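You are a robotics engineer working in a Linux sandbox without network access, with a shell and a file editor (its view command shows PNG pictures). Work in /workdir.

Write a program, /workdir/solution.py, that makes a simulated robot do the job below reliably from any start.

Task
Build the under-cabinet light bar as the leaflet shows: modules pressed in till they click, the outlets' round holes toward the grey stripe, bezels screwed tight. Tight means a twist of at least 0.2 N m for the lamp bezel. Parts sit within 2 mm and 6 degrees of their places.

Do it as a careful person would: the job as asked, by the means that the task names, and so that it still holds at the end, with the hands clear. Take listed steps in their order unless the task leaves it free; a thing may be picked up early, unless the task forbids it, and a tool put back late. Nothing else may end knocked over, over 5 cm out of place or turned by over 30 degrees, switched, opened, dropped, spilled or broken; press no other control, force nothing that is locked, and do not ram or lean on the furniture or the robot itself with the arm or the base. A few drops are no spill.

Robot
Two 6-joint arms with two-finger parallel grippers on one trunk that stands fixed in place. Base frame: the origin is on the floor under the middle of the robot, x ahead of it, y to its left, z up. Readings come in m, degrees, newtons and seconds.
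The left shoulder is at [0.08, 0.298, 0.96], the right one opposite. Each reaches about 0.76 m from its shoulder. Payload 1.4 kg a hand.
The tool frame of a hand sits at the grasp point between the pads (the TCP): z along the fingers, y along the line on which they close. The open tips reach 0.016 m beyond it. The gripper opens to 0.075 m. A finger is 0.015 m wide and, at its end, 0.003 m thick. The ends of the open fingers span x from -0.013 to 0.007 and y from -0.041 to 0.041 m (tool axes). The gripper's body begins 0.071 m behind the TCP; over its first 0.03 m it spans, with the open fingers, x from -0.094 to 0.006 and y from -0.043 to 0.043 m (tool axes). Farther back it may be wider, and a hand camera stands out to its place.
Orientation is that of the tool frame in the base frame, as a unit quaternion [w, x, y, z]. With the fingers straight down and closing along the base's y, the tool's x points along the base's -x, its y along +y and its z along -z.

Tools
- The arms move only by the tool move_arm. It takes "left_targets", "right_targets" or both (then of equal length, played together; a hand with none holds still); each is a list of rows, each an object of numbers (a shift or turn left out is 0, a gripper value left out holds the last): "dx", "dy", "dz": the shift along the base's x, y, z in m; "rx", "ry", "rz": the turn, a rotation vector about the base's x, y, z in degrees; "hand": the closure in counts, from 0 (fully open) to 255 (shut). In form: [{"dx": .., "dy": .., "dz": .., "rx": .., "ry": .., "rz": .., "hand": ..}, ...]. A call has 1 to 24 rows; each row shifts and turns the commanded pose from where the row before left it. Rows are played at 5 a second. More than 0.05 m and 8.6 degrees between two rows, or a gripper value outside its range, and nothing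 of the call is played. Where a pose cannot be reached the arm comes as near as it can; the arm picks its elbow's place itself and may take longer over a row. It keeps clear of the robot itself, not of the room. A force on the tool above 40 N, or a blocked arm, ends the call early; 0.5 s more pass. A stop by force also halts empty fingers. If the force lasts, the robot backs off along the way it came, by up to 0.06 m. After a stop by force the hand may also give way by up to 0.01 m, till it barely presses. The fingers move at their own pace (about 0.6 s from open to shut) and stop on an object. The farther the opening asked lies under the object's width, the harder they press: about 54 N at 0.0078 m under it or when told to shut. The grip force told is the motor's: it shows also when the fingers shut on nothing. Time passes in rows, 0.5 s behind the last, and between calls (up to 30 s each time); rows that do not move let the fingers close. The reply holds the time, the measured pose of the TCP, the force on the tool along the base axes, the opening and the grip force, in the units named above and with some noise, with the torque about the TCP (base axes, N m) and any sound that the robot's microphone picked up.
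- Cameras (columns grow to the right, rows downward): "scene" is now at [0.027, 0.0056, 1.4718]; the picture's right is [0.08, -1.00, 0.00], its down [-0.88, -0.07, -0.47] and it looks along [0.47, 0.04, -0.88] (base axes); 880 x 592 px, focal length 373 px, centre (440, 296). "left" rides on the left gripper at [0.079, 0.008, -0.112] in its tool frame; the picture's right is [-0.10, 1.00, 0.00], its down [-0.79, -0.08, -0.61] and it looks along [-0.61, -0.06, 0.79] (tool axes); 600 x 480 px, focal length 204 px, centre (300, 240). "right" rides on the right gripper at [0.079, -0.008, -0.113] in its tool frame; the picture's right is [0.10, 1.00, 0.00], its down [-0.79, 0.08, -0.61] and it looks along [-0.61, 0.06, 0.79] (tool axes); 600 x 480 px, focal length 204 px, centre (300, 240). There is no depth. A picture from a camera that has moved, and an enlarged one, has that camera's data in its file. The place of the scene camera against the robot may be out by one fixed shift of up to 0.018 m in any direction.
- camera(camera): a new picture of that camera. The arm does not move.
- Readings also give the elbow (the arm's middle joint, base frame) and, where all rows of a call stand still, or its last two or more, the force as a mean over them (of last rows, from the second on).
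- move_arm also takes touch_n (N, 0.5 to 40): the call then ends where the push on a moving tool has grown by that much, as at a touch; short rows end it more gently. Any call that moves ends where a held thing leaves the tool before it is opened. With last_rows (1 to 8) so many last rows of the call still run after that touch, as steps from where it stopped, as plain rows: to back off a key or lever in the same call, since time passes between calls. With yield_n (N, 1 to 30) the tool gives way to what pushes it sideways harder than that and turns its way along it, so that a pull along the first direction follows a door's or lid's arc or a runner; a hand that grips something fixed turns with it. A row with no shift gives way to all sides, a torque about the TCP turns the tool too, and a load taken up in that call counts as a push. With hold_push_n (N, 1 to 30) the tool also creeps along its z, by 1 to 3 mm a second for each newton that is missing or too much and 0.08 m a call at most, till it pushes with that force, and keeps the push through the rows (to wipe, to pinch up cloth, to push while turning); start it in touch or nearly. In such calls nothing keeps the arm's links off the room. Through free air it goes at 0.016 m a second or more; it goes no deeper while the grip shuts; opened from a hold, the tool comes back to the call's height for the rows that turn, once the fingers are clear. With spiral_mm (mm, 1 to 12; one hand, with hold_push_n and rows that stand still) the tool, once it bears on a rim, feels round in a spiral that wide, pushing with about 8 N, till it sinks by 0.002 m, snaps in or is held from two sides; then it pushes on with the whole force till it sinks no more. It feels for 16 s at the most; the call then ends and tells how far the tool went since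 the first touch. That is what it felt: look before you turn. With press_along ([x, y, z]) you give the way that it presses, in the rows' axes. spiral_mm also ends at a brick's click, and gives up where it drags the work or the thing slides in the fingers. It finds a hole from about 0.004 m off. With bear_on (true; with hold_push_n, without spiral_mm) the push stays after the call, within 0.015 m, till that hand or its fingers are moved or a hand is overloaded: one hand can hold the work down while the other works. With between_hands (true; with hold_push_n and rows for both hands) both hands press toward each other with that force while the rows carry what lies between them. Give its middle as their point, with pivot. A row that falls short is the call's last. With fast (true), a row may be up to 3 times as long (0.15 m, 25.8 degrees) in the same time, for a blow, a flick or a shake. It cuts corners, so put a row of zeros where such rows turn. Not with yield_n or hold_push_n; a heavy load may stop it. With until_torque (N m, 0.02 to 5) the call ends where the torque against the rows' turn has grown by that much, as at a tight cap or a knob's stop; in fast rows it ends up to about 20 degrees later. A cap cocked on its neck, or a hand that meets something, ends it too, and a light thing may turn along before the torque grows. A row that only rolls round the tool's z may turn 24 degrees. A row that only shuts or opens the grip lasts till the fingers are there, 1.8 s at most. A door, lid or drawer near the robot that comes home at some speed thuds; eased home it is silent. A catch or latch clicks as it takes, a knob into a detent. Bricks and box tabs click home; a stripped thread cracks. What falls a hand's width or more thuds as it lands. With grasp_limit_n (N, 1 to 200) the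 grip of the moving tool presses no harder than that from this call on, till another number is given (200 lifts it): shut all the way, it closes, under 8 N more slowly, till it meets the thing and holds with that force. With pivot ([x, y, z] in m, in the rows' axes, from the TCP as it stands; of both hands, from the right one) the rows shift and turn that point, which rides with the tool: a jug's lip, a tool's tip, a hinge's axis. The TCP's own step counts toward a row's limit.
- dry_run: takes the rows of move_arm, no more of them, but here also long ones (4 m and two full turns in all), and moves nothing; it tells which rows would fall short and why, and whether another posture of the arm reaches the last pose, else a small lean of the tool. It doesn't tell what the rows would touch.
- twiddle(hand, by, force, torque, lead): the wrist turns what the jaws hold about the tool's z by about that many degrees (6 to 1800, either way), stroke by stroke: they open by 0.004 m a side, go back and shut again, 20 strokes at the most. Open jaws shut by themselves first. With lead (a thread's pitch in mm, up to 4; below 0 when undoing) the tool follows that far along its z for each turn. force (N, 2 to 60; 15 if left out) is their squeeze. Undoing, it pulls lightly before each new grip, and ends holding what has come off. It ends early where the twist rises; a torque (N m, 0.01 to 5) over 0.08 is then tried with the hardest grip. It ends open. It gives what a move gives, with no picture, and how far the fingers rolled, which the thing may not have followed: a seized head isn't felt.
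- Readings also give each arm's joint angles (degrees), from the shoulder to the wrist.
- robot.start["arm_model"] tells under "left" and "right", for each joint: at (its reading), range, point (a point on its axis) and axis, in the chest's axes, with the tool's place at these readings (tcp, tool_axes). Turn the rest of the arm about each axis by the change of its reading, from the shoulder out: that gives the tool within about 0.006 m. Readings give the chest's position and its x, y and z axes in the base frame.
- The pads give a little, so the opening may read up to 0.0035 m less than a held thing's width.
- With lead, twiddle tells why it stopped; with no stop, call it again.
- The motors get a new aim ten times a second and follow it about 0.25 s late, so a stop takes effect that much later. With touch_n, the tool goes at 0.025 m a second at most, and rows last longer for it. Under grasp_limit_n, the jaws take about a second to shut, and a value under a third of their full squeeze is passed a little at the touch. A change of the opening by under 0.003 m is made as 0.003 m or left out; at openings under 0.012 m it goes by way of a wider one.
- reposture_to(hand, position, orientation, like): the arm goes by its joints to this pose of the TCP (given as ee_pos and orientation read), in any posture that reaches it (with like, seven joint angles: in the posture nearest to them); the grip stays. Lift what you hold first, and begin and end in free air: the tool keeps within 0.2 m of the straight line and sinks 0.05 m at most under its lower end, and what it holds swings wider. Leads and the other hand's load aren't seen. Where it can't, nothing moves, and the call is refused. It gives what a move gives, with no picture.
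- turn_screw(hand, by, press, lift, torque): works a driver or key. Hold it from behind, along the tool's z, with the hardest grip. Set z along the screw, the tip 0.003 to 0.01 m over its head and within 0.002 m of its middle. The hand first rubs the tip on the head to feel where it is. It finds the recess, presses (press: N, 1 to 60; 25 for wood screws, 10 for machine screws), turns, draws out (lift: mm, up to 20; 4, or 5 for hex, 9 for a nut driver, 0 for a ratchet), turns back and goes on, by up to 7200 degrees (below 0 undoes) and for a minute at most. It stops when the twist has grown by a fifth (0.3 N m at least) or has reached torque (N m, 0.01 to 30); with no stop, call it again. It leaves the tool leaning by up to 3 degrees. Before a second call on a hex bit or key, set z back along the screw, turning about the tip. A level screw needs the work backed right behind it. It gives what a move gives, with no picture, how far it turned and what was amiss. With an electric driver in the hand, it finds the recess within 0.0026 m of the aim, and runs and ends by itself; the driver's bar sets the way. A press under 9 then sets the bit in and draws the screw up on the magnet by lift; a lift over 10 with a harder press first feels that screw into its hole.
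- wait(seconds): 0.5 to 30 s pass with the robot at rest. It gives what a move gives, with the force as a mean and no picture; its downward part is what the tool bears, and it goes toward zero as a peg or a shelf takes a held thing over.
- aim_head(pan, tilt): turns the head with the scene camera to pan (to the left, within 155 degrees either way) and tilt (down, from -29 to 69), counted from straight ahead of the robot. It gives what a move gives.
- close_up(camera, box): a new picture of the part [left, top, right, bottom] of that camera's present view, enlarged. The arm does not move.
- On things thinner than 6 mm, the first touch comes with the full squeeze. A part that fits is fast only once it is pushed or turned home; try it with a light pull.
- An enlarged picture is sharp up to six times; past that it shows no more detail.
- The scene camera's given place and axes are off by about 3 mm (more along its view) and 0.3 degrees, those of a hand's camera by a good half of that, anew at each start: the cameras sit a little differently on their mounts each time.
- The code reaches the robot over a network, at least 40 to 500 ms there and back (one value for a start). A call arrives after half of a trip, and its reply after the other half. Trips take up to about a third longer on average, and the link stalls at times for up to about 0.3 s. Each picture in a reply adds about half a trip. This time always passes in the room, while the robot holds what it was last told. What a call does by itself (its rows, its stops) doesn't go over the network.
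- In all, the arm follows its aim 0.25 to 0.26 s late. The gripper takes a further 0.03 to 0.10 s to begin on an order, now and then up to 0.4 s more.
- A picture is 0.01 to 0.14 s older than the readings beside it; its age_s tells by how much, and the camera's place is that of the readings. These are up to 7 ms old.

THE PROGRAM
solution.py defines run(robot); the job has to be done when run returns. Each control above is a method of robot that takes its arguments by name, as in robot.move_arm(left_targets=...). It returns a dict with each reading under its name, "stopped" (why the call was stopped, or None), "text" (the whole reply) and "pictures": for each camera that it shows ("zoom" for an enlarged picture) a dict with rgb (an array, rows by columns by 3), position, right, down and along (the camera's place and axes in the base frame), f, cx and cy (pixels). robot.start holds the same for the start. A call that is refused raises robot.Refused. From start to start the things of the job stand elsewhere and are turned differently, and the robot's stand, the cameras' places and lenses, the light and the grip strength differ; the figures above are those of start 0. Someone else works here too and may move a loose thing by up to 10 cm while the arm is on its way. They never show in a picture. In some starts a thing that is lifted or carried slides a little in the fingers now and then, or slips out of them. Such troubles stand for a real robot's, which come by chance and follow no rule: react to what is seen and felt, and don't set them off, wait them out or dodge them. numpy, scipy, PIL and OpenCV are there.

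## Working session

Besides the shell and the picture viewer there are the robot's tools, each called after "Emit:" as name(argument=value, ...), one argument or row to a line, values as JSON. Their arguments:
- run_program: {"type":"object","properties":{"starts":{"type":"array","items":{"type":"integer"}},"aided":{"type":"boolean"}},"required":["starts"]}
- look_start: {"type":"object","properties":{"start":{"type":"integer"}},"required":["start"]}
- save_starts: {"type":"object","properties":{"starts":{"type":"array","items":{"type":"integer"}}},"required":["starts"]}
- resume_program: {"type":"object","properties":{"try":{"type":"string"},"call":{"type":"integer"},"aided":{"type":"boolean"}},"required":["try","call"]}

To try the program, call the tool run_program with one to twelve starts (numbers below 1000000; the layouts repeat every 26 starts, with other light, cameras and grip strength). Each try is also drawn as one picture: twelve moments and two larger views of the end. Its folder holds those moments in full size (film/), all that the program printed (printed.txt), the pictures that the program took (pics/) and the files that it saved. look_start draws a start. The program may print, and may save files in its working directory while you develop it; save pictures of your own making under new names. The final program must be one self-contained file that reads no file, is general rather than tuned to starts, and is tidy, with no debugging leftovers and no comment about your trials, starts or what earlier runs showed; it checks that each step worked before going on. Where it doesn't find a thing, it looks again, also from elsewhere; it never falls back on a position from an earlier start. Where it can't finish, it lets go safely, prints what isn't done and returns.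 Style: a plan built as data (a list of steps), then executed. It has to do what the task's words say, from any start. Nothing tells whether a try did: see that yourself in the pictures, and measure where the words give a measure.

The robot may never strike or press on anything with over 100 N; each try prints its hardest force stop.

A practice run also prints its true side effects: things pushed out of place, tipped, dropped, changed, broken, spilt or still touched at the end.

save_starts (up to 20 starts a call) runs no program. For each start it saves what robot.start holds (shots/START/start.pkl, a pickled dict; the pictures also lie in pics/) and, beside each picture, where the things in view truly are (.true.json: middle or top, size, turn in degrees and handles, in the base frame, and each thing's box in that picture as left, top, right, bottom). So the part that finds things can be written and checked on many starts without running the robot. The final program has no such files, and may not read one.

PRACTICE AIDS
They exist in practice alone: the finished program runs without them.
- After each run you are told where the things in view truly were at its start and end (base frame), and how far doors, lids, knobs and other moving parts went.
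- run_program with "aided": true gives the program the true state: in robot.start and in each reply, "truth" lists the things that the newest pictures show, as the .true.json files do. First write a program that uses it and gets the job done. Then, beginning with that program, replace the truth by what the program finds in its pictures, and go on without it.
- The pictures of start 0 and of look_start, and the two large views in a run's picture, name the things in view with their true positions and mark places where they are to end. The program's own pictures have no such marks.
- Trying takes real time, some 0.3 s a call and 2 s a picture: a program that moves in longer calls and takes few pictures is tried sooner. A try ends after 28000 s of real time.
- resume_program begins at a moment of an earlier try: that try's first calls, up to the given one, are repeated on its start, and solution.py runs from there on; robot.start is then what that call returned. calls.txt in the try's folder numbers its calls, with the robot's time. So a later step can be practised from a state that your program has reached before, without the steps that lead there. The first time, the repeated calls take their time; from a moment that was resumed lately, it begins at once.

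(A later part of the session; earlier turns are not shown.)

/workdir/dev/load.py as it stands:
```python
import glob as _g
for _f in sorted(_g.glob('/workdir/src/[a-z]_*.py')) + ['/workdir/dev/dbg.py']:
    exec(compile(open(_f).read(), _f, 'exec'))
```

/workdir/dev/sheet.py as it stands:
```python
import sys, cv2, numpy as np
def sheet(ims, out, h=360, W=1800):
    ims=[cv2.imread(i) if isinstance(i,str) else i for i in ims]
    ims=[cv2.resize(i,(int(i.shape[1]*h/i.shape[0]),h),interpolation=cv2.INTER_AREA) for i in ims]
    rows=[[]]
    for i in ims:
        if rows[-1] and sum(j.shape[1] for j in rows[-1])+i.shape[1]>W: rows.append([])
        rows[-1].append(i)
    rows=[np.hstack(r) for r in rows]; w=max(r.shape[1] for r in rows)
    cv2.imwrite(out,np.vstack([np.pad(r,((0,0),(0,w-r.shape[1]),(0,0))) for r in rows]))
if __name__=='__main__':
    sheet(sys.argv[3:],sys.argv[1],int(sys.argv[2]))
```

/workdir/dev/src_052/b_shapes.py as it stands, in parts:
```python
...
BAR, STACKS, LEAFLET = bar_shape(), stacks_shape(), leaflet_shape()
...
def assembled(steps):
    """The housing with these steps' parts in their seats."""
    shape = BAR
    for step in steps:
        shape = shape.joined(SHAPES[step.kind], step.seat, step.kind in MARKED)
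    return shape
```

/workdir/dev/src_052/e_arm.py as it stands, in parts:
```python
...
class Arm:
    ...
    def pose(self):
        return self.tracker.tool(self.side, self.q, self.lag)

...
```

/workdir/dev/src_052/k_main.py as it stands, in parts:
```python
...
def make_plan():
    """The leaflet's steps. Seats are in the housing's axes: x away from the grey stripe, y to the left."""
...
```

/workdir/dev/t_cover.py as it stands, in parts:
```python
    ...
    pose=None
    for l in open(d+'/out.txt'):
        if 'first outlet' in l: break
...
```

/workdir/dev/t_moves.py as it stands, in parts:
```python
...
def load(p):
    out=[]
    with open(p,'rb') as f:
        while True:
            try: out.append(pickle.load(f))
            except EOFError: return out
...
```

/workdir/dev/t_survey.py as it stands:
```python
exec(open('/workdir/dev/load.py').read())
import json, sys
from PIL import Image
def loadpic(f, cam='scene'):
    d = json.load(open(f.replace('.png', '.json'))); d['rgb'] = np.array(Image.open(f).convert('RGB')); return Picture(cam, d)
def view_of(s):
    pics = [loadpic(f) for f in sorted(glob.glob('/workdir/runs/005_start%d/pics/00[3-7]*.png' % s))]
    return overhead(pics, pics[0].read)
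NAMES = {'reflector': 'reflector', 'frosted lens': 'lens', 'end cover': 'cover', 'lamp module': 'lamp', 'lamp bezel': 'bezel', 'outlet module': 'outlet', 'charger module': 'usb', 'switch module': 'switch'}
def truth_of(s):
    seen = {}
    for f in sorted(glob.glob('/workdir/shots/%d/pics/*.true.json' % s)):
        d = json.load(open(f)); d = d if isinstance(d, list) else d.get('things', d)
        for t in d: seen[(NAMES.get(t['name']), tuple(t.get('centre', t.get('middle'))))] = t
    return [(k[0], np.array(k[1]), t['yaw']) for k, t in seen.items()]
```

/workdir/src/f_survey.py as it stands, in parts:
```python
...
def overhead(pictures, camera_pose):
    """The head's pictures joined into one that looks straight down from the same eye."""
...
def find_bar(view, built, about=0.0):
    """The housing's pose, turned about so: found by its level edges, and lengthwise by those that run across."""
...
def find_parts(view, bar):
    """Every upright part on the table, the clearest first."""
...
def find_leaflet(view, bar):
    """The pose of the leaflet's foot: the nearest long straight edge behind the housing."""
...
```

View /tmp/s.png

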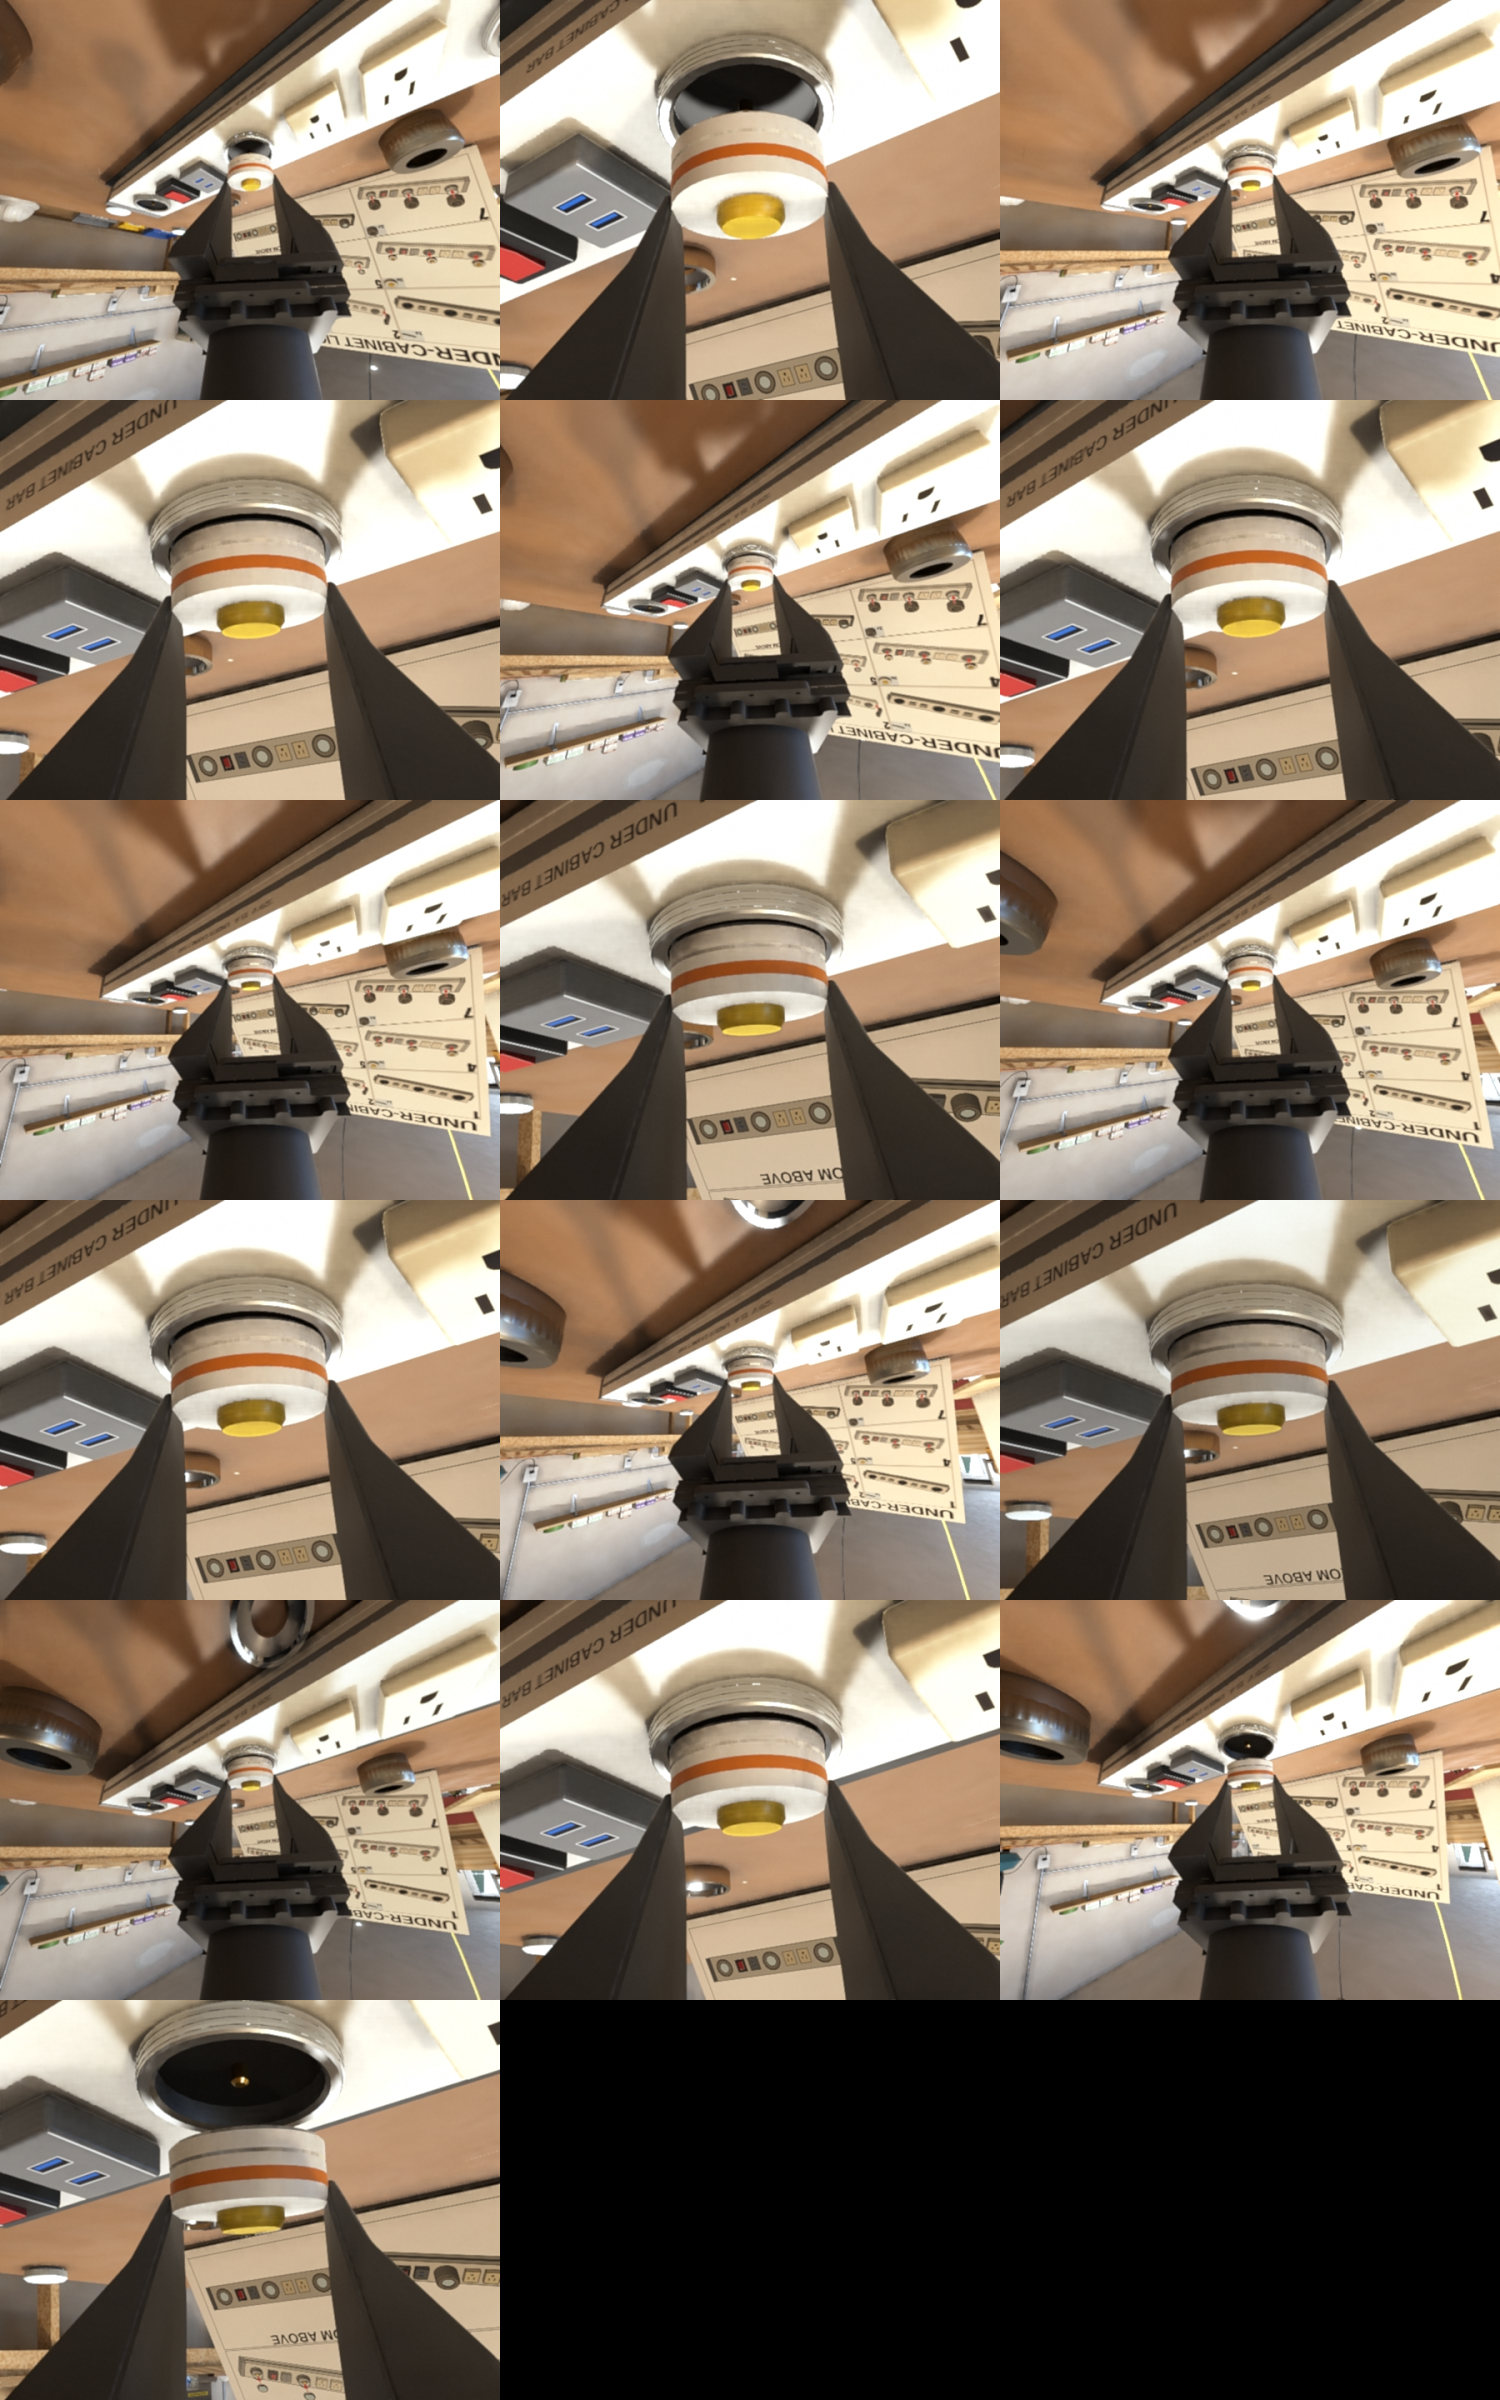

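```bash
cd /workdir; cat dev/rebuild.py; cat dev/replay.py; grep -n "^ENTRIES" -B3 -A16 src/g_planner.py; grep -n "def ways_in" -A24 src/g_planner.py; sed -n 1,213p src/e_arm.py
```

```text
"""rebuilds the state after the first survey from a final-build run's pictures"""
exec(open('/workdir/dev/lc.py').read())
class Tape:
    Refused=KeyError
    def __init__(s,d,start):
        s.d,s.start=d,start
        s.names=sorted({f[:-5] for f in os.listdir(d+'/pics') if f.endswith('.json') and not f.startswith('000_')},key=lambda n:int(n.split('_')[0]))
        s.pose={k:read_pose(start,k) for k in SIDES}
    def _pic(s,key):
        n=s.names.pop(0); assert n.endswith(key),(n,key)
        data=json.load(open(f'{s.d}/pics/{n}.json')); data['rgb']=cv2.imread(f'{s.d}/pics/{n}.png')[:,:,::-1].copy()
        return {'pictures':{key:data},'text':''}
    def camera(s,camera): return s._pic(camera)
    def close_up(s,camera,box): return s._pic('zoom')
    def _reply(s):
        r={'text':'','stopped':None}
        for k,p in s.pose.items():
            x,y,z,w=Rotation.from_matrix(p[:3,:3]).as_quat(); r.update({k+'_ee_pos':p[:3,3],k+'_orientation':[w,x,y,z],k+'_finger_gap':0.075})
        return r
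    def wait(s,**a): return s._reply()
    aim_head=wait
    def move_arm(s,**a):
        for k in SIDES:
            for row in a.get(k+'_targets',[]):
                p=s.pose[k]; g=lambda *n:np.array([row.get(x,0) for x in n],float)
                s.pose[k]=frame(p[:3,3]+g('dx','dy','dz'),rot(g('rx','ry','rz')*DEG)@p[:3,:3])
        return s._reply()
def rebuild(run,start):
    d='/workdir/runs/'+run; os.chdir(d)
    c=Builder(Counted(Tape(d,pickle.load(open('/workdir/shots/%d/start.pkl'%start,'rb')))),make_plan())
    c.regain(); return c
if __name__=='__main__' and len(sys.argv)>2:
    c=rebuild(sys.argv[1],int(sys.argv[2])); tr=c.tracker
    print(tr.state[BAR_STATE],[tr.state[SHIFT_STATE[s]] for s in SIDES])
import sys,json,os; sys.path.insert(0,'/workdir/dev')
from t_moves import load
exec(open('/workdir/dev/load.py').read())
class R: pass
def pic_name(d,call):
    names=sorted({f[:-5] for f in os.listdir(d+'/pics') if f.endswith('.json') and not f.startswith('000_') and 'true' not in f},key=lambda n:int(n.split('_')[0]))
    calls=[int(l.split()[0]) for l in open(d+'/calls.txt') if l.split()[-1] in ('camera','close_up')]
    calls=calls[len(calls)-len(names):]
    return names[calls.index(call)]
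def pic(d,call,side,tr,lag=None,gap=None):
    name=pic_name(d,call)
    data=json.load(open(f'{d}/pics/{name}.json')); data['rgb']=cv2.imread(f'{d}/pics/{name}.png')[:,:,::-1].copy()
    p=Picture(side,data)
    if side!='scene': p.hand=(joints(side,p.read@inverse(tr.mounts[side])),lag,gap)
    return p
20-# if it seems to be no farther aside than this. It is tipped about an edge at reach from its middle,
21-# and dipped in so far back.
22-Entry = collections.namedtuple("Entry", "height floor inside aside reach back")
23:ENTRIES = {"cover": Entry(24, 12, 17, 4, -20, 10), "lamp": Entry(5.8, 0, 5, 2.5, 19, 3.5),
24-           "reflector": Entry(4.1, 0, 2.4, 2.5, -9, 2.5), "lens": Entry(5, 0, 5.5, 3.5, 0, 0),
25-           "bezel": Entry(36, 6, 8.5, 2.5, 0, 0), **dict.fromkeys(MODULES, Entry(21.2, 0, 4.5, 6, 22, 5))}
26-Grasp = collections.namedtuple("Grasp", "cost side opening heading tilt bank short", defaults=[0, 0])
27-
28-
29-def finger_points(gap):
30-    half = gap / MM / 2
31-    outline = [(7.2, 15.5, 2.8), (1, 15.5, 2.8), (-6, 15.5, 2.8), (7.4, 8, 4.3), (-11, 8, 4.3), (7.5, -2, 6),
32-               (-19, -2, 6), (7.6, -12, 8), (-26, -12, 8), (8, -26, 14), (-36, -26, 14), (8, -42, 21), (-48, -42, 21),
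33-               (8.5, -60, 29), (-60, -60, 29)]
34-    return np.array([(x, side * (half + y), z) for side in (-1, 1) for x, z, thick in outline
35-                     for y in (0, thick)]) * MM
36-
37-
38-def body_points(side):
39-    """The gripper's body, the camera and its boom in the tool frame."""
190:def ways_in(room, side, kind, seat, poses):
191-    """The directions in which a part can slide into its seat, with their costs for tool poses in its axes.
192-
193-    A module slides along one of the outward diagonals; the second is less direct, but needs less reach.
194-    """
195-    entry, leads, costs = ENTRIES[kind], [outward(side, seat)], []
196-    if kind in MODULES:
197-        leads = [seat[:3, :3] @ unit(np.sign(leads[0] @ seat[:3, :3]) * (1, sign, 0)) for sign in (1, -1)]
198-    gap = 42 * MM if kind in MODULES else width_of(kind, 0) + 6 * MM
199-    home = room.cost(side, raised(seat, 14.5 * MM if kind == "cover" else 0) @ poses, gap)
200-    rim, hover = (raised(seat, (entry.height + up) * MM) for up in (0, 10))
201-    for lead, price in zip(leads, (0, 1.5)):
202-        ways = rim @ poses, tipped(hover[:3, 3], lead, LEAN * np.sign(entry.reach)) @ hover @ poses
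203-        spare = np.min([room.reach(side, way)[1] for way in ways], 0)
204-        costs.append(np.max([home, *(room.reach_cost(side, way) for way in ways)], 0)
205-                     + price + np.interp(spare, (12, 20, 32, 45), (3, 1.5, 0.5, 0)))
206-    return leads, np.array(costs)
207-
208-
209-class Step(collections.namedtuple("Step", "name kind seat place secure base", defaults=[None])):
210-    """A part's kind and seat, the ways to place and to secure it, and the step whose loose part it covers."""
211-
212-    def costs(self, room, side, bar, poses):
213-        """How awkward it is to fit the part with the tool at these poses in the part's axes."""
214-        _, costs = ways_in(room, side, self.kind, bar @ self.seat, poses)
# ---------------------------------------------------------------- arms

FRICTION = np.array([0.36, 1.4, 0.7, 0.68, 0.66, 0.58])
STIFFNESS = np.array([80, 80, 80, 10, 10, 10]) * DEG
PARK_JOINTS = {"left": np.array([55.0, 10, 90, 75, 0, 0]), "right": np.array([-55.0, 10, 90, 75, 0, 0])}
OPEN = 75 * MM
DOWN = np.array([0, 0, -1.0])
MOST_PUSH = 36


class Trouble(Exception):
    """Something didn't go as it should."""


def read_pose(reply, side):
    w, x, y, z = reply[side + "_orientation"]
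    return frame(reply[side + "_ee_pos"], Rotation.from_quat([x, y, z, w]).as_matrix())


def counts(gap):
    return float(np.clip(255 * (1 - gap / OPEN), 0, 255))


class Arm:
    """Moves one arm to true poses, leading each joint by its friction."""

    def __init__(self, robot, tracker, side):
        self.robot, self.tracker, self.side = robot, tracker, side
        self.q = joints(side, read_pose(robot.start, side))
        self.aim, self.lag = self.q.copy(), np.zeros(6)
        self.friction = FRICTION.copy()
        self.doubt = np.array([np.diag([0.5, (0.3 * friction) ** 2]) for friction in FRICTION])
        self.reply, self.gap, self.clicks = robot.start, robot.start[side + "_finger_gap"], 0
        model, eye = robot.start["arm_model"][side], Picture(side, robot.start["pictures"][side])
        chest = frame(robot.start["chest position"], np.array(robot.start["chest axes"]).T)
        u, _, vt = np.linalg.svd(np.array(model["tool_axes"]).T)
        tracker.mounts[side] = inverse(chest @ frame(model["tcp"], u @ vt)) @ eye.read

    def pose(self):
        return self.tracker.tool(self.side, self.q, self.lag)

    def view(self):
        """A stand-in for a picture taken now, to tell where things would show."""
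        return View(self.side, (self.q, self.lag, self.gap))

    def wanted(self, pose):
        return np.clip(self.tracker.readings(self.side, pose, self.lag), JOINT_LOW + 1, JOINT_HIGH - 1)

    def note(self, reply):
        q = joints(self.side, read_pose(reply, self.side))
        self.tracker.arm_moved(self.side, np.maximum(abs(q - self.q) - 0.1, 0))
        self.q, self.reply, self.gap = q, reply, reply[self.side + "_finger_gap"]
        self.clicks += bool(re.search(r"heard:.*(snap|click)", reply["text"]))
        if reply["stopped"]:
            self.restart()

    def restart(self):
        """After a stop the robot aims at where the tool is."""
        self.aim = self.q.copy()
        self.doubt[:, 0, 0] += 2

    def line(self, pose, start=None, step=25 * MM):
        """Joint readings along a straight way."""
        start = self.pose() if start is None else start
        shift, spin = pose[:3, 3] - start[:3, 3], rotvec(pose[:3, :3] @ start[:3, :3].T)
        n = max(1, math.ceil(norm(shift) / step), math.ceil(norm(spin) / (5 * DEG)))
        return [self.wanted(frame(start[:3, 3] + shift * k / n, rot(spin * k / n) @ start[:3, :3]))
                for k in range(1, n + 1)]

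    def sweep(self, goal, start=None, pace=1.0):
        """Joint readings along a way on which all joints turn evenly."""
        start = self.q if start is None else start
        n = 1
        while True:
            path = [start + (goal - start) * k / n for k in range(n + 1)]
            longest = max(self._steps(a, b) for a, b in zip(path, path[1:])) / pace
            if longest <= 1:
                return path[1:]
            n = math.ceil(n * longest)

    def _steps(self, a, b):
        distance, angle = apart(forward(self.side, a), forward(self.side, b))
        return max(distance / 0.045, angle / 8)

    def strain(self, q, point, force):
        """How far the soft joints' aim must lie beyond them for a point of the tool to push so."""
        return jacobian(self.side, q, point)[:3].T @ force / STIFFNESS

    def rows(self, path, point=(0, 0, 0), force=(0, 0, 0)):
        """Rows for a way of joint readings; the commanded pose is taken to follow them."""
        rows, last = [], self.q
        for q in path:
            moving = np.clip(abs(q - last) / 0.15, 0, 1)
            self.lag = self.lag + moving * (np.sign(q - last) - self.lag)
            rows += self.rows_to(q + self.lag * self.friction + (self.strain(q, point, force) if any(force) else 0))
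            last = q
        return rows

    def rows_to(self, aim):
        rows = []
        for q in self.sweep(aim, self.aim):
            a, b = forward(self.side, self.aim), forward(self.side, q)
            values = np.r_[b[:3, 3] - a[:3, 3], rotvec(b[:3, :3] @ a[:3, :3].T) / DEG]
            rows.append(dict(zip(("dx", "dy", "dz", "rx", "ry", "rz"), map(float, values))))
            self.aim = q.copy()
        return rows

    def play(self, rows, may_stop=False, **options):
        """Plays rows and tells whether all of them ran."""
        for first in range(0, len(rows), 24):
            self.note(self.robot.move_arm(**{self.side + "_targets": rows[first:first + 24]}, **options))
            if self.reply["stopped"] and may_stop:
                return False
            if self.reply["stopped"]:
                raise Trouble(f"the {self.side} arm was stopped: {self.reply['stopped']}")
        return True

    def follow(self, path, rest=3):
        """Goes a way through free air."""
        start = self.q
        before = (self.q, self.aim, self.lag)  #D
        self.play(self.rows(path) + [{}] * rest)
        moves(self, before, path, rest)  #D
        if rest > 1:
            self.learn(start, path[-1])

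    def learn(self, start, goal):
        """Where the joints came to rest tells of their true aim and their friction."""
        error = self.q - goal
        if apart(forward(self.side, self.q), forward(self.side, goal))[0] > (0.03 if goal[2] > 24 else 0.06):
            self.restart()
            raise Trouble(f"the {self.side} arm didn't get where it was sent")
        self.doubt[:, 0, 0] += 0.02 + np.minimum(abs(self.q - start) / 120, 0.4)
        self.doubt[:, 1, 1] += (0.03 * FRICTION) ** 2
        sliding = ((self.q - start) * self.lag > 0.3) | (error * self.lag < -0.15)
        for k in np.flatnonzero(sliding & (abs(self.lag) > 0.9)):
            slope = np.array([1, -self.lag[k]])
            gain = self.doubt[k] @ slope / (slope @ self.doubt[k] @ slope + 0.1)
            self.doubt[k] -= np.outer(gain, slope @ self.doubt[k])
            self.aim[k], self.friction[k] = (self.aim[k], self.friction[k]) + gain * np.clip(error[k], -2, 2)
        self.friction = np.clip(self.friction, 0.3 * FRICTION, 2 * FRICTION)

    def go(self, pose, step=25 * MM, rest=3):
        self.follow(self.line(pose, step=step), rest)

    def rise(self, height, step=10 * MM):
        self.go(raised(self.pose(), height), step, rest=2)

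    def bear(self, keys, point, rest=1, **options):
        """Goes through pairs of a pose and the force with which a point of the tool is to push there."""
        rows = []
        self.lag[1] = 1
        for pose, force in keys:
            q = self.wanted(pose)
            rows += self.rows_to(q + self.lag * self.friction * (1, 1, 1, 0, 0, 0) + self.strain(q, point, force))
        return self.play(rows + [{}] * rest, **options)

    def firm_push(self, pose, point, force, most_slant):
        """A push with this downward force, slanted outward as far as that keeps the soft joints from overstrain."""
        q, away = self.wanted(pose), outward(self.side, pose)

        def strain(push):
            distance, angle = apart(forward(self.side, q), forward(self.side, q + self.strain(q, point, push)))
            return max(distance / 0.13, angle / 18, 1)

        pushes = [force * (DOWN + slant * away) for slant in np.linspace(0, most_slant, 10)]
        return min((push * min(1, MOST_PUSH / norm(push)) for push in pushes), key=strain)

    def relax(self):
        """Stops pushing, and stays."""
        self.play(self.rows_to(self.q + np.clip(self.aim - self.q, -0.5 * self.friction, 0.5 * self.friction)) + [{}])

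    def spread(self, gap):
        if abs(gap - self.gap) > 1.5 * MM:
            self.play([{"hand": counts(gap)}])

    def shut(self, force):
        self.play([{"hand": 255}, {}], grasp_limit_n=force)

    def picture(self, around=None, radius=None):
        """The hand camera's whole view, or an enlarged one round a point in the camera's axes."""
        if around is None:
            data = self.robot.camera(camera=self.side)["pictures"][self.side]
        else:
            whole = self.robot.start["pictures"][self.side]
            size = np.array(np.shape(whole["rgb"])[1::-1])
            middle = np.array([whole["cx"], whole["cy"]]) + whole["f"] * around[:2] / around[2]
            half = size / size[1] * np.clip(whole["f"] * radius / around[2], size[1] / 12, size[1] / 2.2)
            middle = np.clip(middle, half + 0.01, size - half - 0.01)
            data = enlarge(self.robot, self.side, middle - half, middle + half)
        picture = Picture(self.side, data)
        q = joints(self.side, picture.read @ inverse(self.tracker.mounts[self.side]))
        picture.hand = (q, self.lag.copy(), self.gap)
        return picture


def enlarge(robot, camera, low, high):
    return robot.close_up(camera=camera, box=[float(v) for v in (*low, *high)])["pictures"]["zoom"]


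def move_both(left, right, left_path, right_path):
    starts = left.q, right.q
    rows = [left.rows(left_path), right.rows(right_path)]
    count = max(map(len, rows)) + 3
    rows = [own + [{}] * (count - len(own)) for own in rows]
    for first in range(0, count, 24):
        reply = left.robot.move_arm(left_targets=rows[0][first:first + 24], right_targets=rows[1][first:first + 24])
        left.note(reply)
        right.note(reply)
        if reply["stopped"]:
            raise Trouble(f"the arms were stopped: {reply['stopped']}")
    left.learn(starts[0], left_path[-1])
    right.learn(starts[1], right_path[-1])
```

```bash
cd /workdir; cat > /tmp/tcp.py <<'EOF'
import json, numpy as np
from scipy.spatial.transform import Rotation as R
np.set_printoptions(precision=1, suppress=True)
for n in (432,442,452,459,470,483,488,502,506,520,524,537):
    d=json.load(open('/workdir/runs/052_start54/pics/%d_left.json'%n))
    C=np.array([d['right'],d['down'],d['along']]).T
    M=np.array([[-0.10,1,0],[-0.79,-0.08,-0.61],[-0.61,-0.06,0.79]]).T
    u,s,vt=np.linalg.svd(M); M=u@vt
    T=C@M.T
    p=np.array(d['position'])-T@np.array([0.079,0.008,-0.112])
    print(n, p*1000, 'z axis', T[:,2]*100, 'tilt %.1f'%np.degrees(np.arccos(-T[2,2])))
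EOF
python /tmp/tcp.py; cat runs/052_start54/pics/483_left.json; cat src/d_tracker.py
```

```text
432 [521.2 194.5 817.9] z axis [ 20.   -4.7 -97.9] tilt 11.8
442 [523.3 194.8 798.4] z axis [ 30.8  -7.5 -94.8] tilt 18.5
452 [524.1 194.1 824. ] z axis [ 29.5  -7.2 -95.3] tilt 17.7
459 [430.  259.5 790.8] z axis [ 49.4 -10.2 -86.3] tilt 30.3
470 [522.9  25.2 816.8] z axis [ 34.7 -21.4 -91.3] tilt 24.1
483 [524.7  24.2 799.2] z axis [ 44.4 -27.3 -85.3] tilt 31.4
488 [519.2  27.8 801.5] z axis [ 42.2 -26.5 -86.7] tilt 29.9
502 [515.4  30.6 798.4] z axis [ 51.1 -31.7 -79.9] tilt 37.0
506 [496.6  43.  801.2] z axis [ 45.  -29.  -84.5] tilt 32.4
520 [484.4  49.  798.7] z axis [ 51.5 -32.  -79.5] tilt 37.3
524 [465.7  58.2 803.5] z axis [ 45.5 -29.8 -83.9] tilt 33.0
537 [468.7  56.1 809.1] z axis [ 54.8 -35.5 -75.7] tilt 40.8
{"position": [0.4194, 0.0936, 0.8534], "right": [0.5576, 0.8297, 0.0249], "down": [0.2836, -0.2187, 0.9336], "along": [0.7801, -0.5136, -0.3572], "f": 204.1, "cx": 300.0, "cy": 240.0, "age_s": 0.051}# ---------------------------------------------------------------- where things truly are

ARM_STATE = {"left": 0, "right": 21}
SCENE_STATE, BAR_STATE, PART_STATE = slice(42, 48), slice(48, 51), slice(51, 57)
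SHIFT_STATE = {"left": slice(57, 60), "right": slice(60, 63)}
BACKLASH, LEAST_BEND = 0.13, 15.0
JOINT_SCATTER = 0.17
TRUEST_AT = {"left": (0.47, 0.28, 0.845), "right": (0.47, -0.28, 0.845)}
REACHES = ((2, 1.2, 0.7, 0.5), (6, 4, 3, 2, 1.2, 0.7, 0.5))


def twist(values):
    return frame(values[:3] * MM, rot(values[3:] * DEG))


def fading(side):
    return slice(ARM_STATE[side] + 15, ARM_STATE[side] + 21)


class Tracker:
    """A Kalman filter over the arms' errors, the cameras' mounts, the bar and one part (mm, degrees).

    Each arm has six joint offsets, three sags, six mount errors, six offsets that fade as it moves,
    and a shift that about undoes the offsets in the middle of its working space.
    """

    def __init__(self):
        self.mounts = {}
        self.shape, self.holder, self.nominal = None, None, np.eye(4)
        self.built = BAR
        self.reset()

    def reset(self):
        arm_mean = np.r_[np.zeros(6), 0.4, 0.15, 2.0, np.zeros(12)]
        arm_spread = np.r_[[1.0] * 3, [2.3] * 3, 0.4, 0.4, 1.5, [1.8] * 3, [0.17] * 3, [JOINT_SCATTER] * 6]
        self.state = np.r_[arm_mean, arm_mean, np.zeros(15), 0, 0, 1, 0, 0, 1]
        root = np.diag(np.r_[arm_spread, arm_spread, [10] * 3, [0.3] * 3, 30, 30, 5, np.zeros(6), [2] * 6])
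        for side, first in ARM_STATE.items():
            slopes = jacobian(side, joints(side, frame(TRUEST_AT[side], attitude(0, 0))), (0, 0, 0))[:3]
            root[SHIFT_STATE[side]] -= slopes * DEG / MM @ root[first:first + 6]
        self.cov = root @ root.T

    def offsets(self, side, q, lag, state=None):
        own = (self.state if state is None else state)[ARM_STATE[side]:]
        a, b, c = np.sin(np.cumsum(q[1:4]) * DEG)
        wrist = 0.12 * c
        elbow = wrist + 0.48 * b
        sag = np.r_[0, own[6:9] * (elbow + 0.77 * a, elbow, wrist), 0, 0]
        return own[:6] + sag + own[15:21] - BACKLASH * lag

    def shift(self, side, true, state=None):
        """How far the tool lies from where its true joint angles put it; near full stretch it falls short."""
        shift, along = (self.state if state is None else state)[SHIFT_STATE[side]] * MM, stretch(true)
        gain = shift @ along
        return shift - along * max(0.9 * gain, -0.6 * gain) * math.exp(-(true[2] / 22) ** 2)

    def tool(self, side, q, lag, state=None):
        true = q + self.offsets(side, q, lag, state)
        return shifted(forward(side, true), self.shift(side, true, state))

    def readings(self, side, pose, lag):
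        """The joint readings at which the tool truly has this pose."""
        true = np.full(6, 90.0)
        for _ in range(6):
            true = joints(side, shifted(pose, -self.shift(side, true)), LEAST_BEND)
        return true - self.offsets(side, true, lag)

    def camera(self, picture, state=None):
        state = self.state if state is None else state
        if picture.hand is None:
            return picture.read @ twist(state[SCENE_STATE])
        side, (q, lag, _) = picture.camera, picture.hand
        return self.tool(side, q, lag, state) @ self.mount(side, state)

    def mount(self, side, state):
        return self.mounts[side] @ twist(state[ARM_STATE[side] + 9:ARM_STATE[side] + 15])

    def bar(self, state=None):
        x, y, yaw = (self.state if state is None else state)[BAR_STATE]
        return upright(x * MM, y * MM, BAR_Z, yaw)

    def part(self, state=None):
        """The followed part's pose: in the frame of the hand or the bar that holds it, else in the base frame."""
        return self.nominal @ twist((self.state if state is None else state)[PART_STATE])

    def follow(self, shape, pose, spread, holder=None):
        self.shape, self.holder, self.nominal = shape, holder, pose
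        self.state[PART_STATE] = 0
        self.cov[PART_STATE], self.cov[:, PART_STATE] = 0, 0
        self.loosen(PART_STATE, spread)

    def twin(self):
        other = copy.copy(self)
        other.state, other.cov = self.state.copy(), self.cov.copy()
        return other

    def place_bar(self, pose, spread):
        self.state[BAR_STATE] = *pose[:2, 3] / MM, yaw_of(pose)
        self.cov[BAR_STATE], self.cov[:, BAR_STATE] = 0, 0
        self.loosen(BAR_STATE, spread)

    def forget(self):
        self.follow(None, np.eye(4), np.zeros(6))

    def loosen(self, where, spread):
        self.cov[where, where] += np.diag(np.array(spread, float) ** 2)

    def arm_moved(self, side, travel):
        keep = np.ones(len(self.state))
        where = fading(side)
        keep[where] = np.exp(-(travel + min(3, 10 * travel.max())) / 20)
        self.state *= keep
        self.cov *= np.outer(keep, keep)
        self.loosen(where, JOINT_SCATTER * np.sqrt(1 - keep[where] ** 2))

    def seen(self, picture, what, state=None):
        """Pose of the bar, the part or the hand in the camera's axes."""
        state = self.state if state is None else state
        if what == "hand":
            return inverse(self.mount(picture.camera, state))
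        if what == "part" and self.holder in SIDES:
            return inverse(self.mount(self.holder, state)) @ self.part(state)
        pose = inverse(self.camera(picture, state))
        if what == "bar" or self.holder == "bar":
            pose = pose @ self.bar(state)
        return pose if what == "bar" else pose @ self.part(state)

    def _slopes(self, picture, what):
        """How the pose in the camera's axes twists with each entry of the state."""
        back = inverse(self.seen(picture, what))
        slopes = np.zeros((6, len(self.state)))
        start = ARM_STATE.get(picture.camera)
        own = np.r_[SCENE_STATE] if start is None else np.r_[start:start + 21, SHIFT_STATE[picture.camera]]
        for k in np.r_[own, BAR_STATE, PART_STATE]:
            state = self.state.copy()
            state[k] += 0.01
            change = self.seen(picture, what, state) @ back
            slopes[:, k] = np.r_[change[:3, 3], rotvec(change[:3, :3])] / 0.01
        return slopes

    def edges(self, picture, what):
        bar, blockers = self.seen(picture, "bar"), []
        if picture.hand is not None:
            blockers.append((hand_shape(picture.hand[2]), self.seen(picture, "hand"), 1.2 * MM))
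        if what == "part":
            blockers.append((self.built, bar, -0.5 * MM))
            return visible_edges(picture, self.shape, self.seen(picture, "part"), blockers)
        if self.shape is not None and self.holder in (None, "bar", picture.camera):
            blockers.append((self.shape, self.seen(picture, "part"), 1.5 * MM))
        return visible_edges(picture, self.built, bar, blockers)

    def _guesses(self, picture, what, span, rolls, count):
        """States for the best of a grid of shifts across the view, and of rolls about it."""
        edges = self.edges(picture, what)
        if len(edges) < 12:
            return []
        ray = unit(np.median(edges[:, :3], axis=0))
        middle = ray * np.median(np.linalg.norm(edges[:, :3], axis=1))
        a = unit(np.cross(ray, (0, 1, 0)))
        b = np.cross(ray, a)
        steps = np.linspace(-span, span, 2 * min(25, int(span * picture.f / middle[2] / 1.5) + 1) + 1)
        shifts = (steps[:, None, None] * a + steps[:, None] * b).reshape(-1, 3)
        scores = []
        for roll in rolls:
            rolled, spin = edges.copy(), rot(ray * roll * DEG)
            rolled[:, :3], rolled[:, 3:6] = edges[:, :3] @ spin.T, edges[:, 3:6] @ spin.T
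            scores.append(shift_scores(picture, rolled, shifts).reshape(len(steps), -1))
        rows = [np.r_[a, np.cross(middle, a)], np.r_[b, np.cross(middle, b)], np.r_[0, 0, 0, ray]]
        used = 3 if len(rolls) > 1 else 2
        slopes = np.array(rows[:used]) @ self._slopes(picture, what)
        noise = np.diag(np.array([0.1 * MM, 0.1 * MM, 0.5 * DEG])[:used] ** 2)
        gain = self.cov @ slopes.T @ np.linalg.inv(slopes @ self.cov @ slopes.T + noise)
        return [self.state + gain @ np.array([steps[i], steps[j], rolls[k] * DEG])[:used]
                for k, i, j in peaks(np.array(scores), count)]

    def _measure(self, picture, what, reach, slopes):
        edges = self.edges(picture, what)
        if len(edges) < 12:
            return None
        points = edges[:, :3]
        normals = picture.normals(points, edges[:, 3:6])
        scale = picture.f / points[:, 2]
        reach = max(1.2, reach * MM * float(np.median(scale)))
        offset, strength, glare = picture.trace(points, normals, edges[:, 6], reach)
        push = np.c_[normals, -(normals * points[:, :2]).sum(1) / points[:, 2]] * scale[:, None]
        noise = np.hypot(0.3 + 0.1 * glare, 0.1 * MM * scale)
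        weight = edges[:, 7] * (1 - 0.6 * glare * (strength < 0.35))
        return (np.c_[push, np.cross(points, push)] @ slopes, offset, strength, weight, noise, reach)

    def _refine(self, pictures, what, start, reaches):
        """Draws the state onto the pictures' edges. Returns the covariance and the share of edges found."""
        slopes, identity = None, np.eye(len(start))
        for reach in reaches:
            if slopes is None or reach > 1.5:
                slopes = [self._slopes(picture, what) for picture in pictures]
            found = [self._measure(picture, what, reach, slope) for picture, slope in zip(pictures, slopes)]
            found = [measured for measured in found if measured]
            step = np.zeros(len(start))
            for _ in range(4):
                normal, pull = 0 * identity, 0 * step
                for rows, offset, strength, weight, noise, pixels in found:
                    miss = (offset - rows @ step) / np.maximum(1.5 * noise, 0.4 * pixels)
                    weights = weight * strength ** 2 / (1 + miss ** 2) ** 2 / noise ** 2 / (1 + weight.sum() / 60)
                    normal += rows.T @ (rows * weights[:, None])
                    pull += rows.T @ (weights * offset)
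                cov = np.linalg.solve(identity + self.cov @ normal, self.cov)
                step = start - self.state + cov @ (pull - normal @ (start - self.state))
            self.state = self.state + step
        hits = sum(weight @ ((abs(offset - rows @ step) < 2.2 * noise) & (strength > 0.35))
                   for rows, offset, strength, weight, noise, _ in found)
        return (cov + cov.T) / 2, hits / (8 + sum(measured[3].sum() for measured in found))

    def _best_fit(self, pictures, what, span, rolls, enough):
        start = self.state
        guesses = self._guesses(pictures[0], what, span * MM, rolls, 3) if span else []
        best = (0.0, start, self.cov)
        order = REACHES[::-1] if what == "bar" and len(rolls) > 1 else REACHES
        for reaches, guess in itertools.product(order, guesses[:1] + [start] + guesses[1:]):
            if best[0] > enough + 0.1 * (reaches is order[0]):
                break
            self.state = guess
            cov, share = self._refine(pictures, what, start, reaches)
            if share > best[0]:
                best = (share, self.state, cov)
        return best

    def fit(self, pictures, what, span=0, rolls=(0,), least=0.5, enough=0.65):
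        """Fits the bar or the part, first sought up to span (mm) from where it is expected.

        Returns the share of its edges that were found. Under the least share nothing is changed;
        with enough, other guesses aren't tried.
        """
        share, state, cov = self.twin()._best_fit(pictures, what, span, rolls, enough)
        if 0 < share < least and pictures[0].hand is not None:
            looser = self.twin()
            looser.loosen(fading(pictures[0].camera), [2 * JOINT_SCATTER] * 6)
            share, state, cov = looser._best_fit(pictures, what, span, rolls, enough)
        if share >= least:
            self.state, self.cov = state, cov
        return share
```

```bash
cd /workdir; ls shots | tr '\n' ' '; P=runs/052_start54/pics; python dev/sheet.py /tmp/s.png 480 $P/443_zoom.png $P/484_zoom.png $P/453_zoom.png; grep -h "in?" runs/05[01]_*/out.txt runs/049_*/out.txt runs/044_*/out.txt | wc -l; for f in runs/04[2349]_*/out.txt runs/051_*/out.txt; do awk -v F=$f '/=====/{s=$3" "$4} /in\?/{ if (s ~ /lamp/) print F, s, $0}' $f; done | sed 's#runs/##; s#/out.txt##' | cut -c1-120
```

```text
0 1 10 11 12 2 20 21 22 23 3 4 5 6 7 8 9 158
042_start62 left lamp  738   in? [ 0.   0.2  3.6 -0.2  0.4 -0. ]
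042_start62 middle lamp  804   in? [ 0.1  1.   4.1 -1.9  0.8 -0.3]
042_start62 right lamp  842   in? [ 0.5  0.4  3.8 -0.2  0.1  0. ]
042_start63 left lamp  374   in? [ 0.1 -0.1  3.6  1.   0.2  0. ]
042_start63 middle lamp  414   in? [ 0.1  0.6  3.8 -1.5  1.7  0.3]
042_start63 right lamp  451   in? [ 0.5  0.2  3.9 -1.4  2.9  0.3]
042_start83 left lamp  414   in? [ 0.1 -0.4  4.3  1.8  1.4  0.1]
042_start83 middle lamp  458   in? [ 0.1  0.4  3.9 -2.4  1.8  0. ]
042_start83 right lamp  519   in? [0.3 0.  4.  0.1 3.  0.2]
042_start90 left lamp  465   in? [-0.1  0.   4.2  0.3 -0.7 -0.1]
042_start90 middle lamp  504   in? [ 1.2 -0.5  4.1  1.6  1.5  0.2]
042_start90 right lamp  547   in? [-0.6  0.2  4.4 -1.2  0.6 -0.1]
043_start14 left lamp  522   in? [ 0.1 -0.4  3.9  0.1  1.  -0.1]
043_start14 middle lamp  564   in? [-0.4  0.6  3.5 -1.   1.3  0.1]
043_start14 right lamp  602   in? [-0.2 -0.1  3.9 -0.8  1.9  0.2]
043_start15 left lamp  472   in? [ 0.1 -0.2  3.6 -0.1  0.8  0.1]
043_start15 middle lamp  512   in? [-0.1  0.2  3.6 -0.1  0.7  0.1]
043_start15 right lamp  553   in? [ 0.2  0.   2.7 -1.9  1.9 -0.2]
043_start16 left lamp  668   in? [ 0.4 -0.3  3.7 -0.3 -0.6  0.2]
043_start16 middle lamp  713   in? [ 0.4  0.1  4.3 -0.6  0.2 -0.5]
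043_start16 right lamp  757   in? [ 0.4 -0.1  3.2 -0.1  0.1  0.3]
044_start17 left lamp  648   in? [ 0.9 -0.2  4.2  1.   2.5  0. ]
044_start17 middle lamp  691   in? [ 0.1  0.1  3.6 -0.9  0.3  0. ]
044_start17 right lamp  758   in? [-0.1  0.3  3.4 -1.2  0.6  0.1]
044_start18 left lamp  336   in? [ 0.5  0.1  3.8 -0.3  0.5  0.2]
044_start18 middle lamp  380   in? [ 0.1  0.6  3.7 -0.   1.2  0.2]
044_start18 right lamp  455   in? [ 0.1  0.6  3.6 -0.7  0.2  0.4]
044_start19 left lamp  454   in? [ 0.4  0.2  3.5  0.  -1.   0.3]
044_start19 middle lamp  491   in? [ 0.1 -0.1  4.2 -1.1 -1.1  0. ]
044_start19 right lamp  534   in? [ 0.4 -0.1  3.9  0.1 -0.2  0.1]
044_start39 left lamp  574   in? [ 0.2  0.2  4.  -0.8  1.5 -0. ]
044_start39 middle lamp  614   in? [-0.  -0.   3.9 -0.5 -1.6 -0.1]
044_start39 right lamp  658   in? [-0.2  0.5  3.1 -0.1  0.3  0.4]
049_start24 left lamp  365   in? [-0.1  0.2  3.4 -0.3 -1.1  0.1]
049_start24 middle lamp  405   in? [-0.   0.4  3.9  0.   3.   0.1]
049_start24 right lamp  447   in? [ 0.3 -0.3  3.6 -1.   1.8  0.1]
049_start25 left lamp  514   in? [ 0.6 -0.3  3.6 -0.1  0.3 -0.2]
049_start25 middle lamp  550   in? [ 0.2  0.1  4.1 -0.1  0.3  0. ]
049_start25 right lamp  597   in? [ 0.4  0.1  4.1 -1.8  2.3 -0. ]
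049_start87 left lamp  434   in? [ 1.   0.7  4.4 -1.1  1.2 -0. ]
049_start87 middle lamp  473   in? [ 1.1  0.4  4.5 -2.3  5.4 -0.2]
049_start87 middle lamp  490   in? [ 0.8  0.7  4.7 -0.4  2.6  0.1]
049_start87 right lamp  553   in? [-0.5  0.5  3.2 -3.  -0.6  0. ]
051_start31 left lamp  404   in? [-0.  -0.5  4.6  1.3  3.4 -0.7]
051_start31 middle lamp  451   in? [-0.1  0.2  3.9 -0.  -0.5 -0.2]
051_start31 right lamp  492   in? [0.6 0.  4.6 0.4 3.1 0.2]
051_start43 left lamp  731   in? [ 0.6 -0.6  3.8  0.9  2.1 -0.1]
051_start43 middle lamp  773   in? [-0.2  0.3  3.5 -0.7  0.5  0.1]
051_start43 right lamp  840   in? [ 0.  -0.   3.3  0.3 -0.   0.3]
051_start65 left lamp  806   in? [ 0.2  0.4  4.  -0.7  0.5  0.1]
051_start65 middle lamp  847   in? [-0.2  0.5  4.  -1.  -0.2  0.1]
051_start65 right lamp  909   in? [ 0.3  0.1  3.3 -1.5  0.2  0.1]
051_start99 left lamp  851   in? [ 0.6 -0.1  4.3 -0.3  0.7 -0.4]
051_start99 middle lamp  911   in? [ 1.  -1.2  3.4  0.2  0.2  0. ]
051_start99 right lamp  980   in? [ 0.5 -0.1  3.1 -0.1 -0.8 -0. ]
```

View /tmp/s.png

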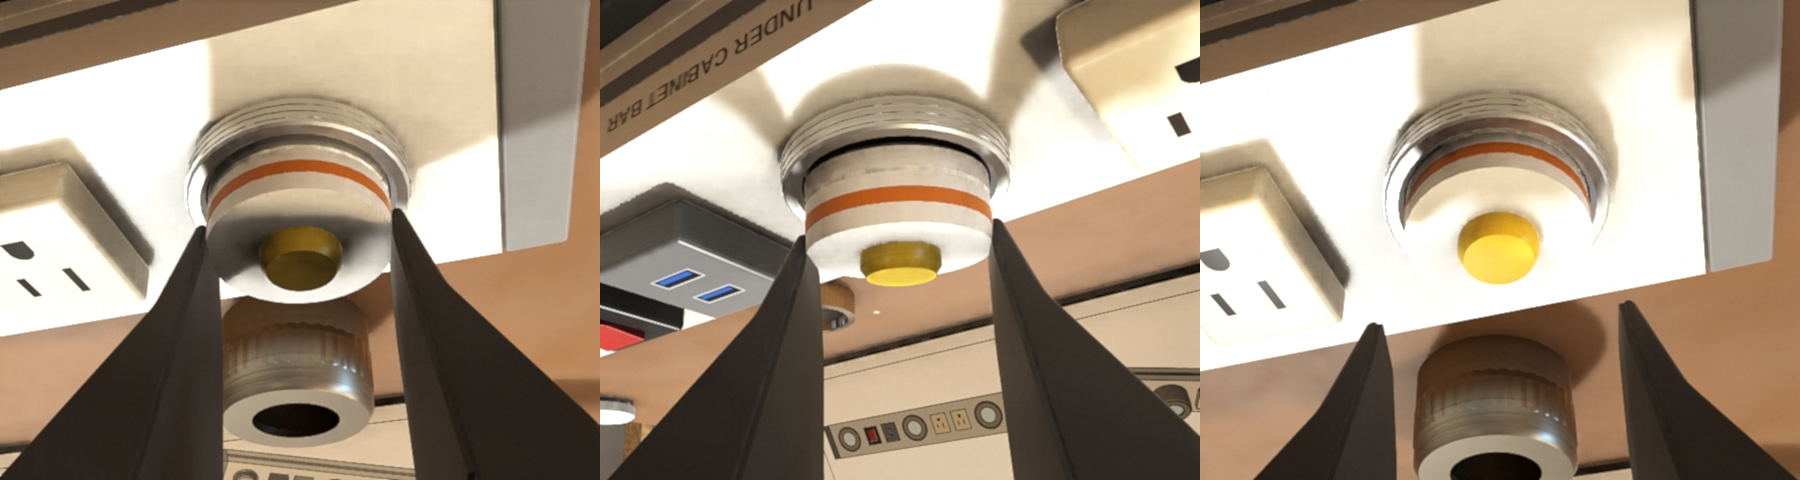

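Emit:
save_starts(
  starts=[54],
)

```text
shots/54: start.pkl, pics/000_scene.true.json, pics/000_right.true.json, pics/000_left.true.json
```

```bash
cd /workdir; cat > /tmp/lf.py <<'EOF'
exec(open('/workdir/dev/t_survey.py').read())
np.set_printoptions(precision=1, suppress=True)
names=sorted(glob.glob('/workdir/runs/052_start54/pics/*.png'), key=lambda f:int(f.split('/')[-1].split('_')[0]))
scenes=[k for k,f in enumerate(names) if f.endswith('_scene.png') and k+6<len(names) and all('zoom' in g for g in names[k+1:k+7])]
plan=make_plan()
for k,n in ((scenes[0],0),(scenes[-1],7)):
    pics=[loadpic(f) for f in names[k:k+7]]
    v=overhead(pics,pics[0].read); built=assembled(plan[:n]) if n else BAR
    bar=find_bar(v,built); lf=find_leaflet(v,bar)
    print(names[k], 'bar',bar[:2,3]*1000,'leaflet',lf[:2,3]*1000, [(p.kind,(p.pose[:2,3]*1000).round()) for p in find_parts(v,bar)])
cv2.imwrite('/tmp/s.png', v.rgb[:,:,::-1])
EOF
python /tmp/lf.py; grep -n "def assembled" -A10 src/*.py
```

```text
/workdir/runs/052_start54/pics/029_scene.png bar [523.6  22.5] leaflet [706.4  21.6] [('lens', array([336., 123.])), ('lens', array([ 523., -284.])), ('lens', array([ 683., -328.])), ('bezel', array([303.,  35.])), ('bezel', array([625.,  19.])), ('lamp', array([440., 259.])), ('lamp', array([480., 331.])), ('lamp', array([298., 295.])), ('outlet', array([411., -27.])), ('bezel', array([637., 160.])), ('cover', array([608., 315.])), ('usb', array([ 722., -259.])), ('cover', array([ 350., -291.])), ('reflector', array([631., -97.])), ('outlet', array([ 631., -188.])), ('reflector', array([351., 377.])), ('reflector', array([409., 114.])), ('switch', array([ 393., -198.]))]
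/workdir/runs/052_start54/pics/646_scene.png bar [459.   62.8] leaflet [571.4 -82.1] [('lens', array([336., 123.])), ('bezel', array([358., -56.])), ('lens', array([ 523., -284.])), ('lens', array([ 683., -328.])), ('bezel', array([303.,  35.])), ('lamp', array([ 316., -147.])), ('lamp', array([298., 295.])), ('bezel', array([637., 160.])), ('reflector', array([631., -97.])), ('reflector', array([393., 116.])), ('reflector', array([351., 377.]))]
src/b_shapes.py:349:def assembled(steps):
src/b_shapes.py-350-    """The housing with these steps' parts in their seats."""
src/b_shapes.py-351-    shape = BAR
src/b_shapes.py-352-    for step in steps:
src/b_shapes.py-353-        shape = shape.joined(SHAPES[step.kind], step.seat, step.kind in MARKED)
src/b_shapes.py-354-    return shape
```

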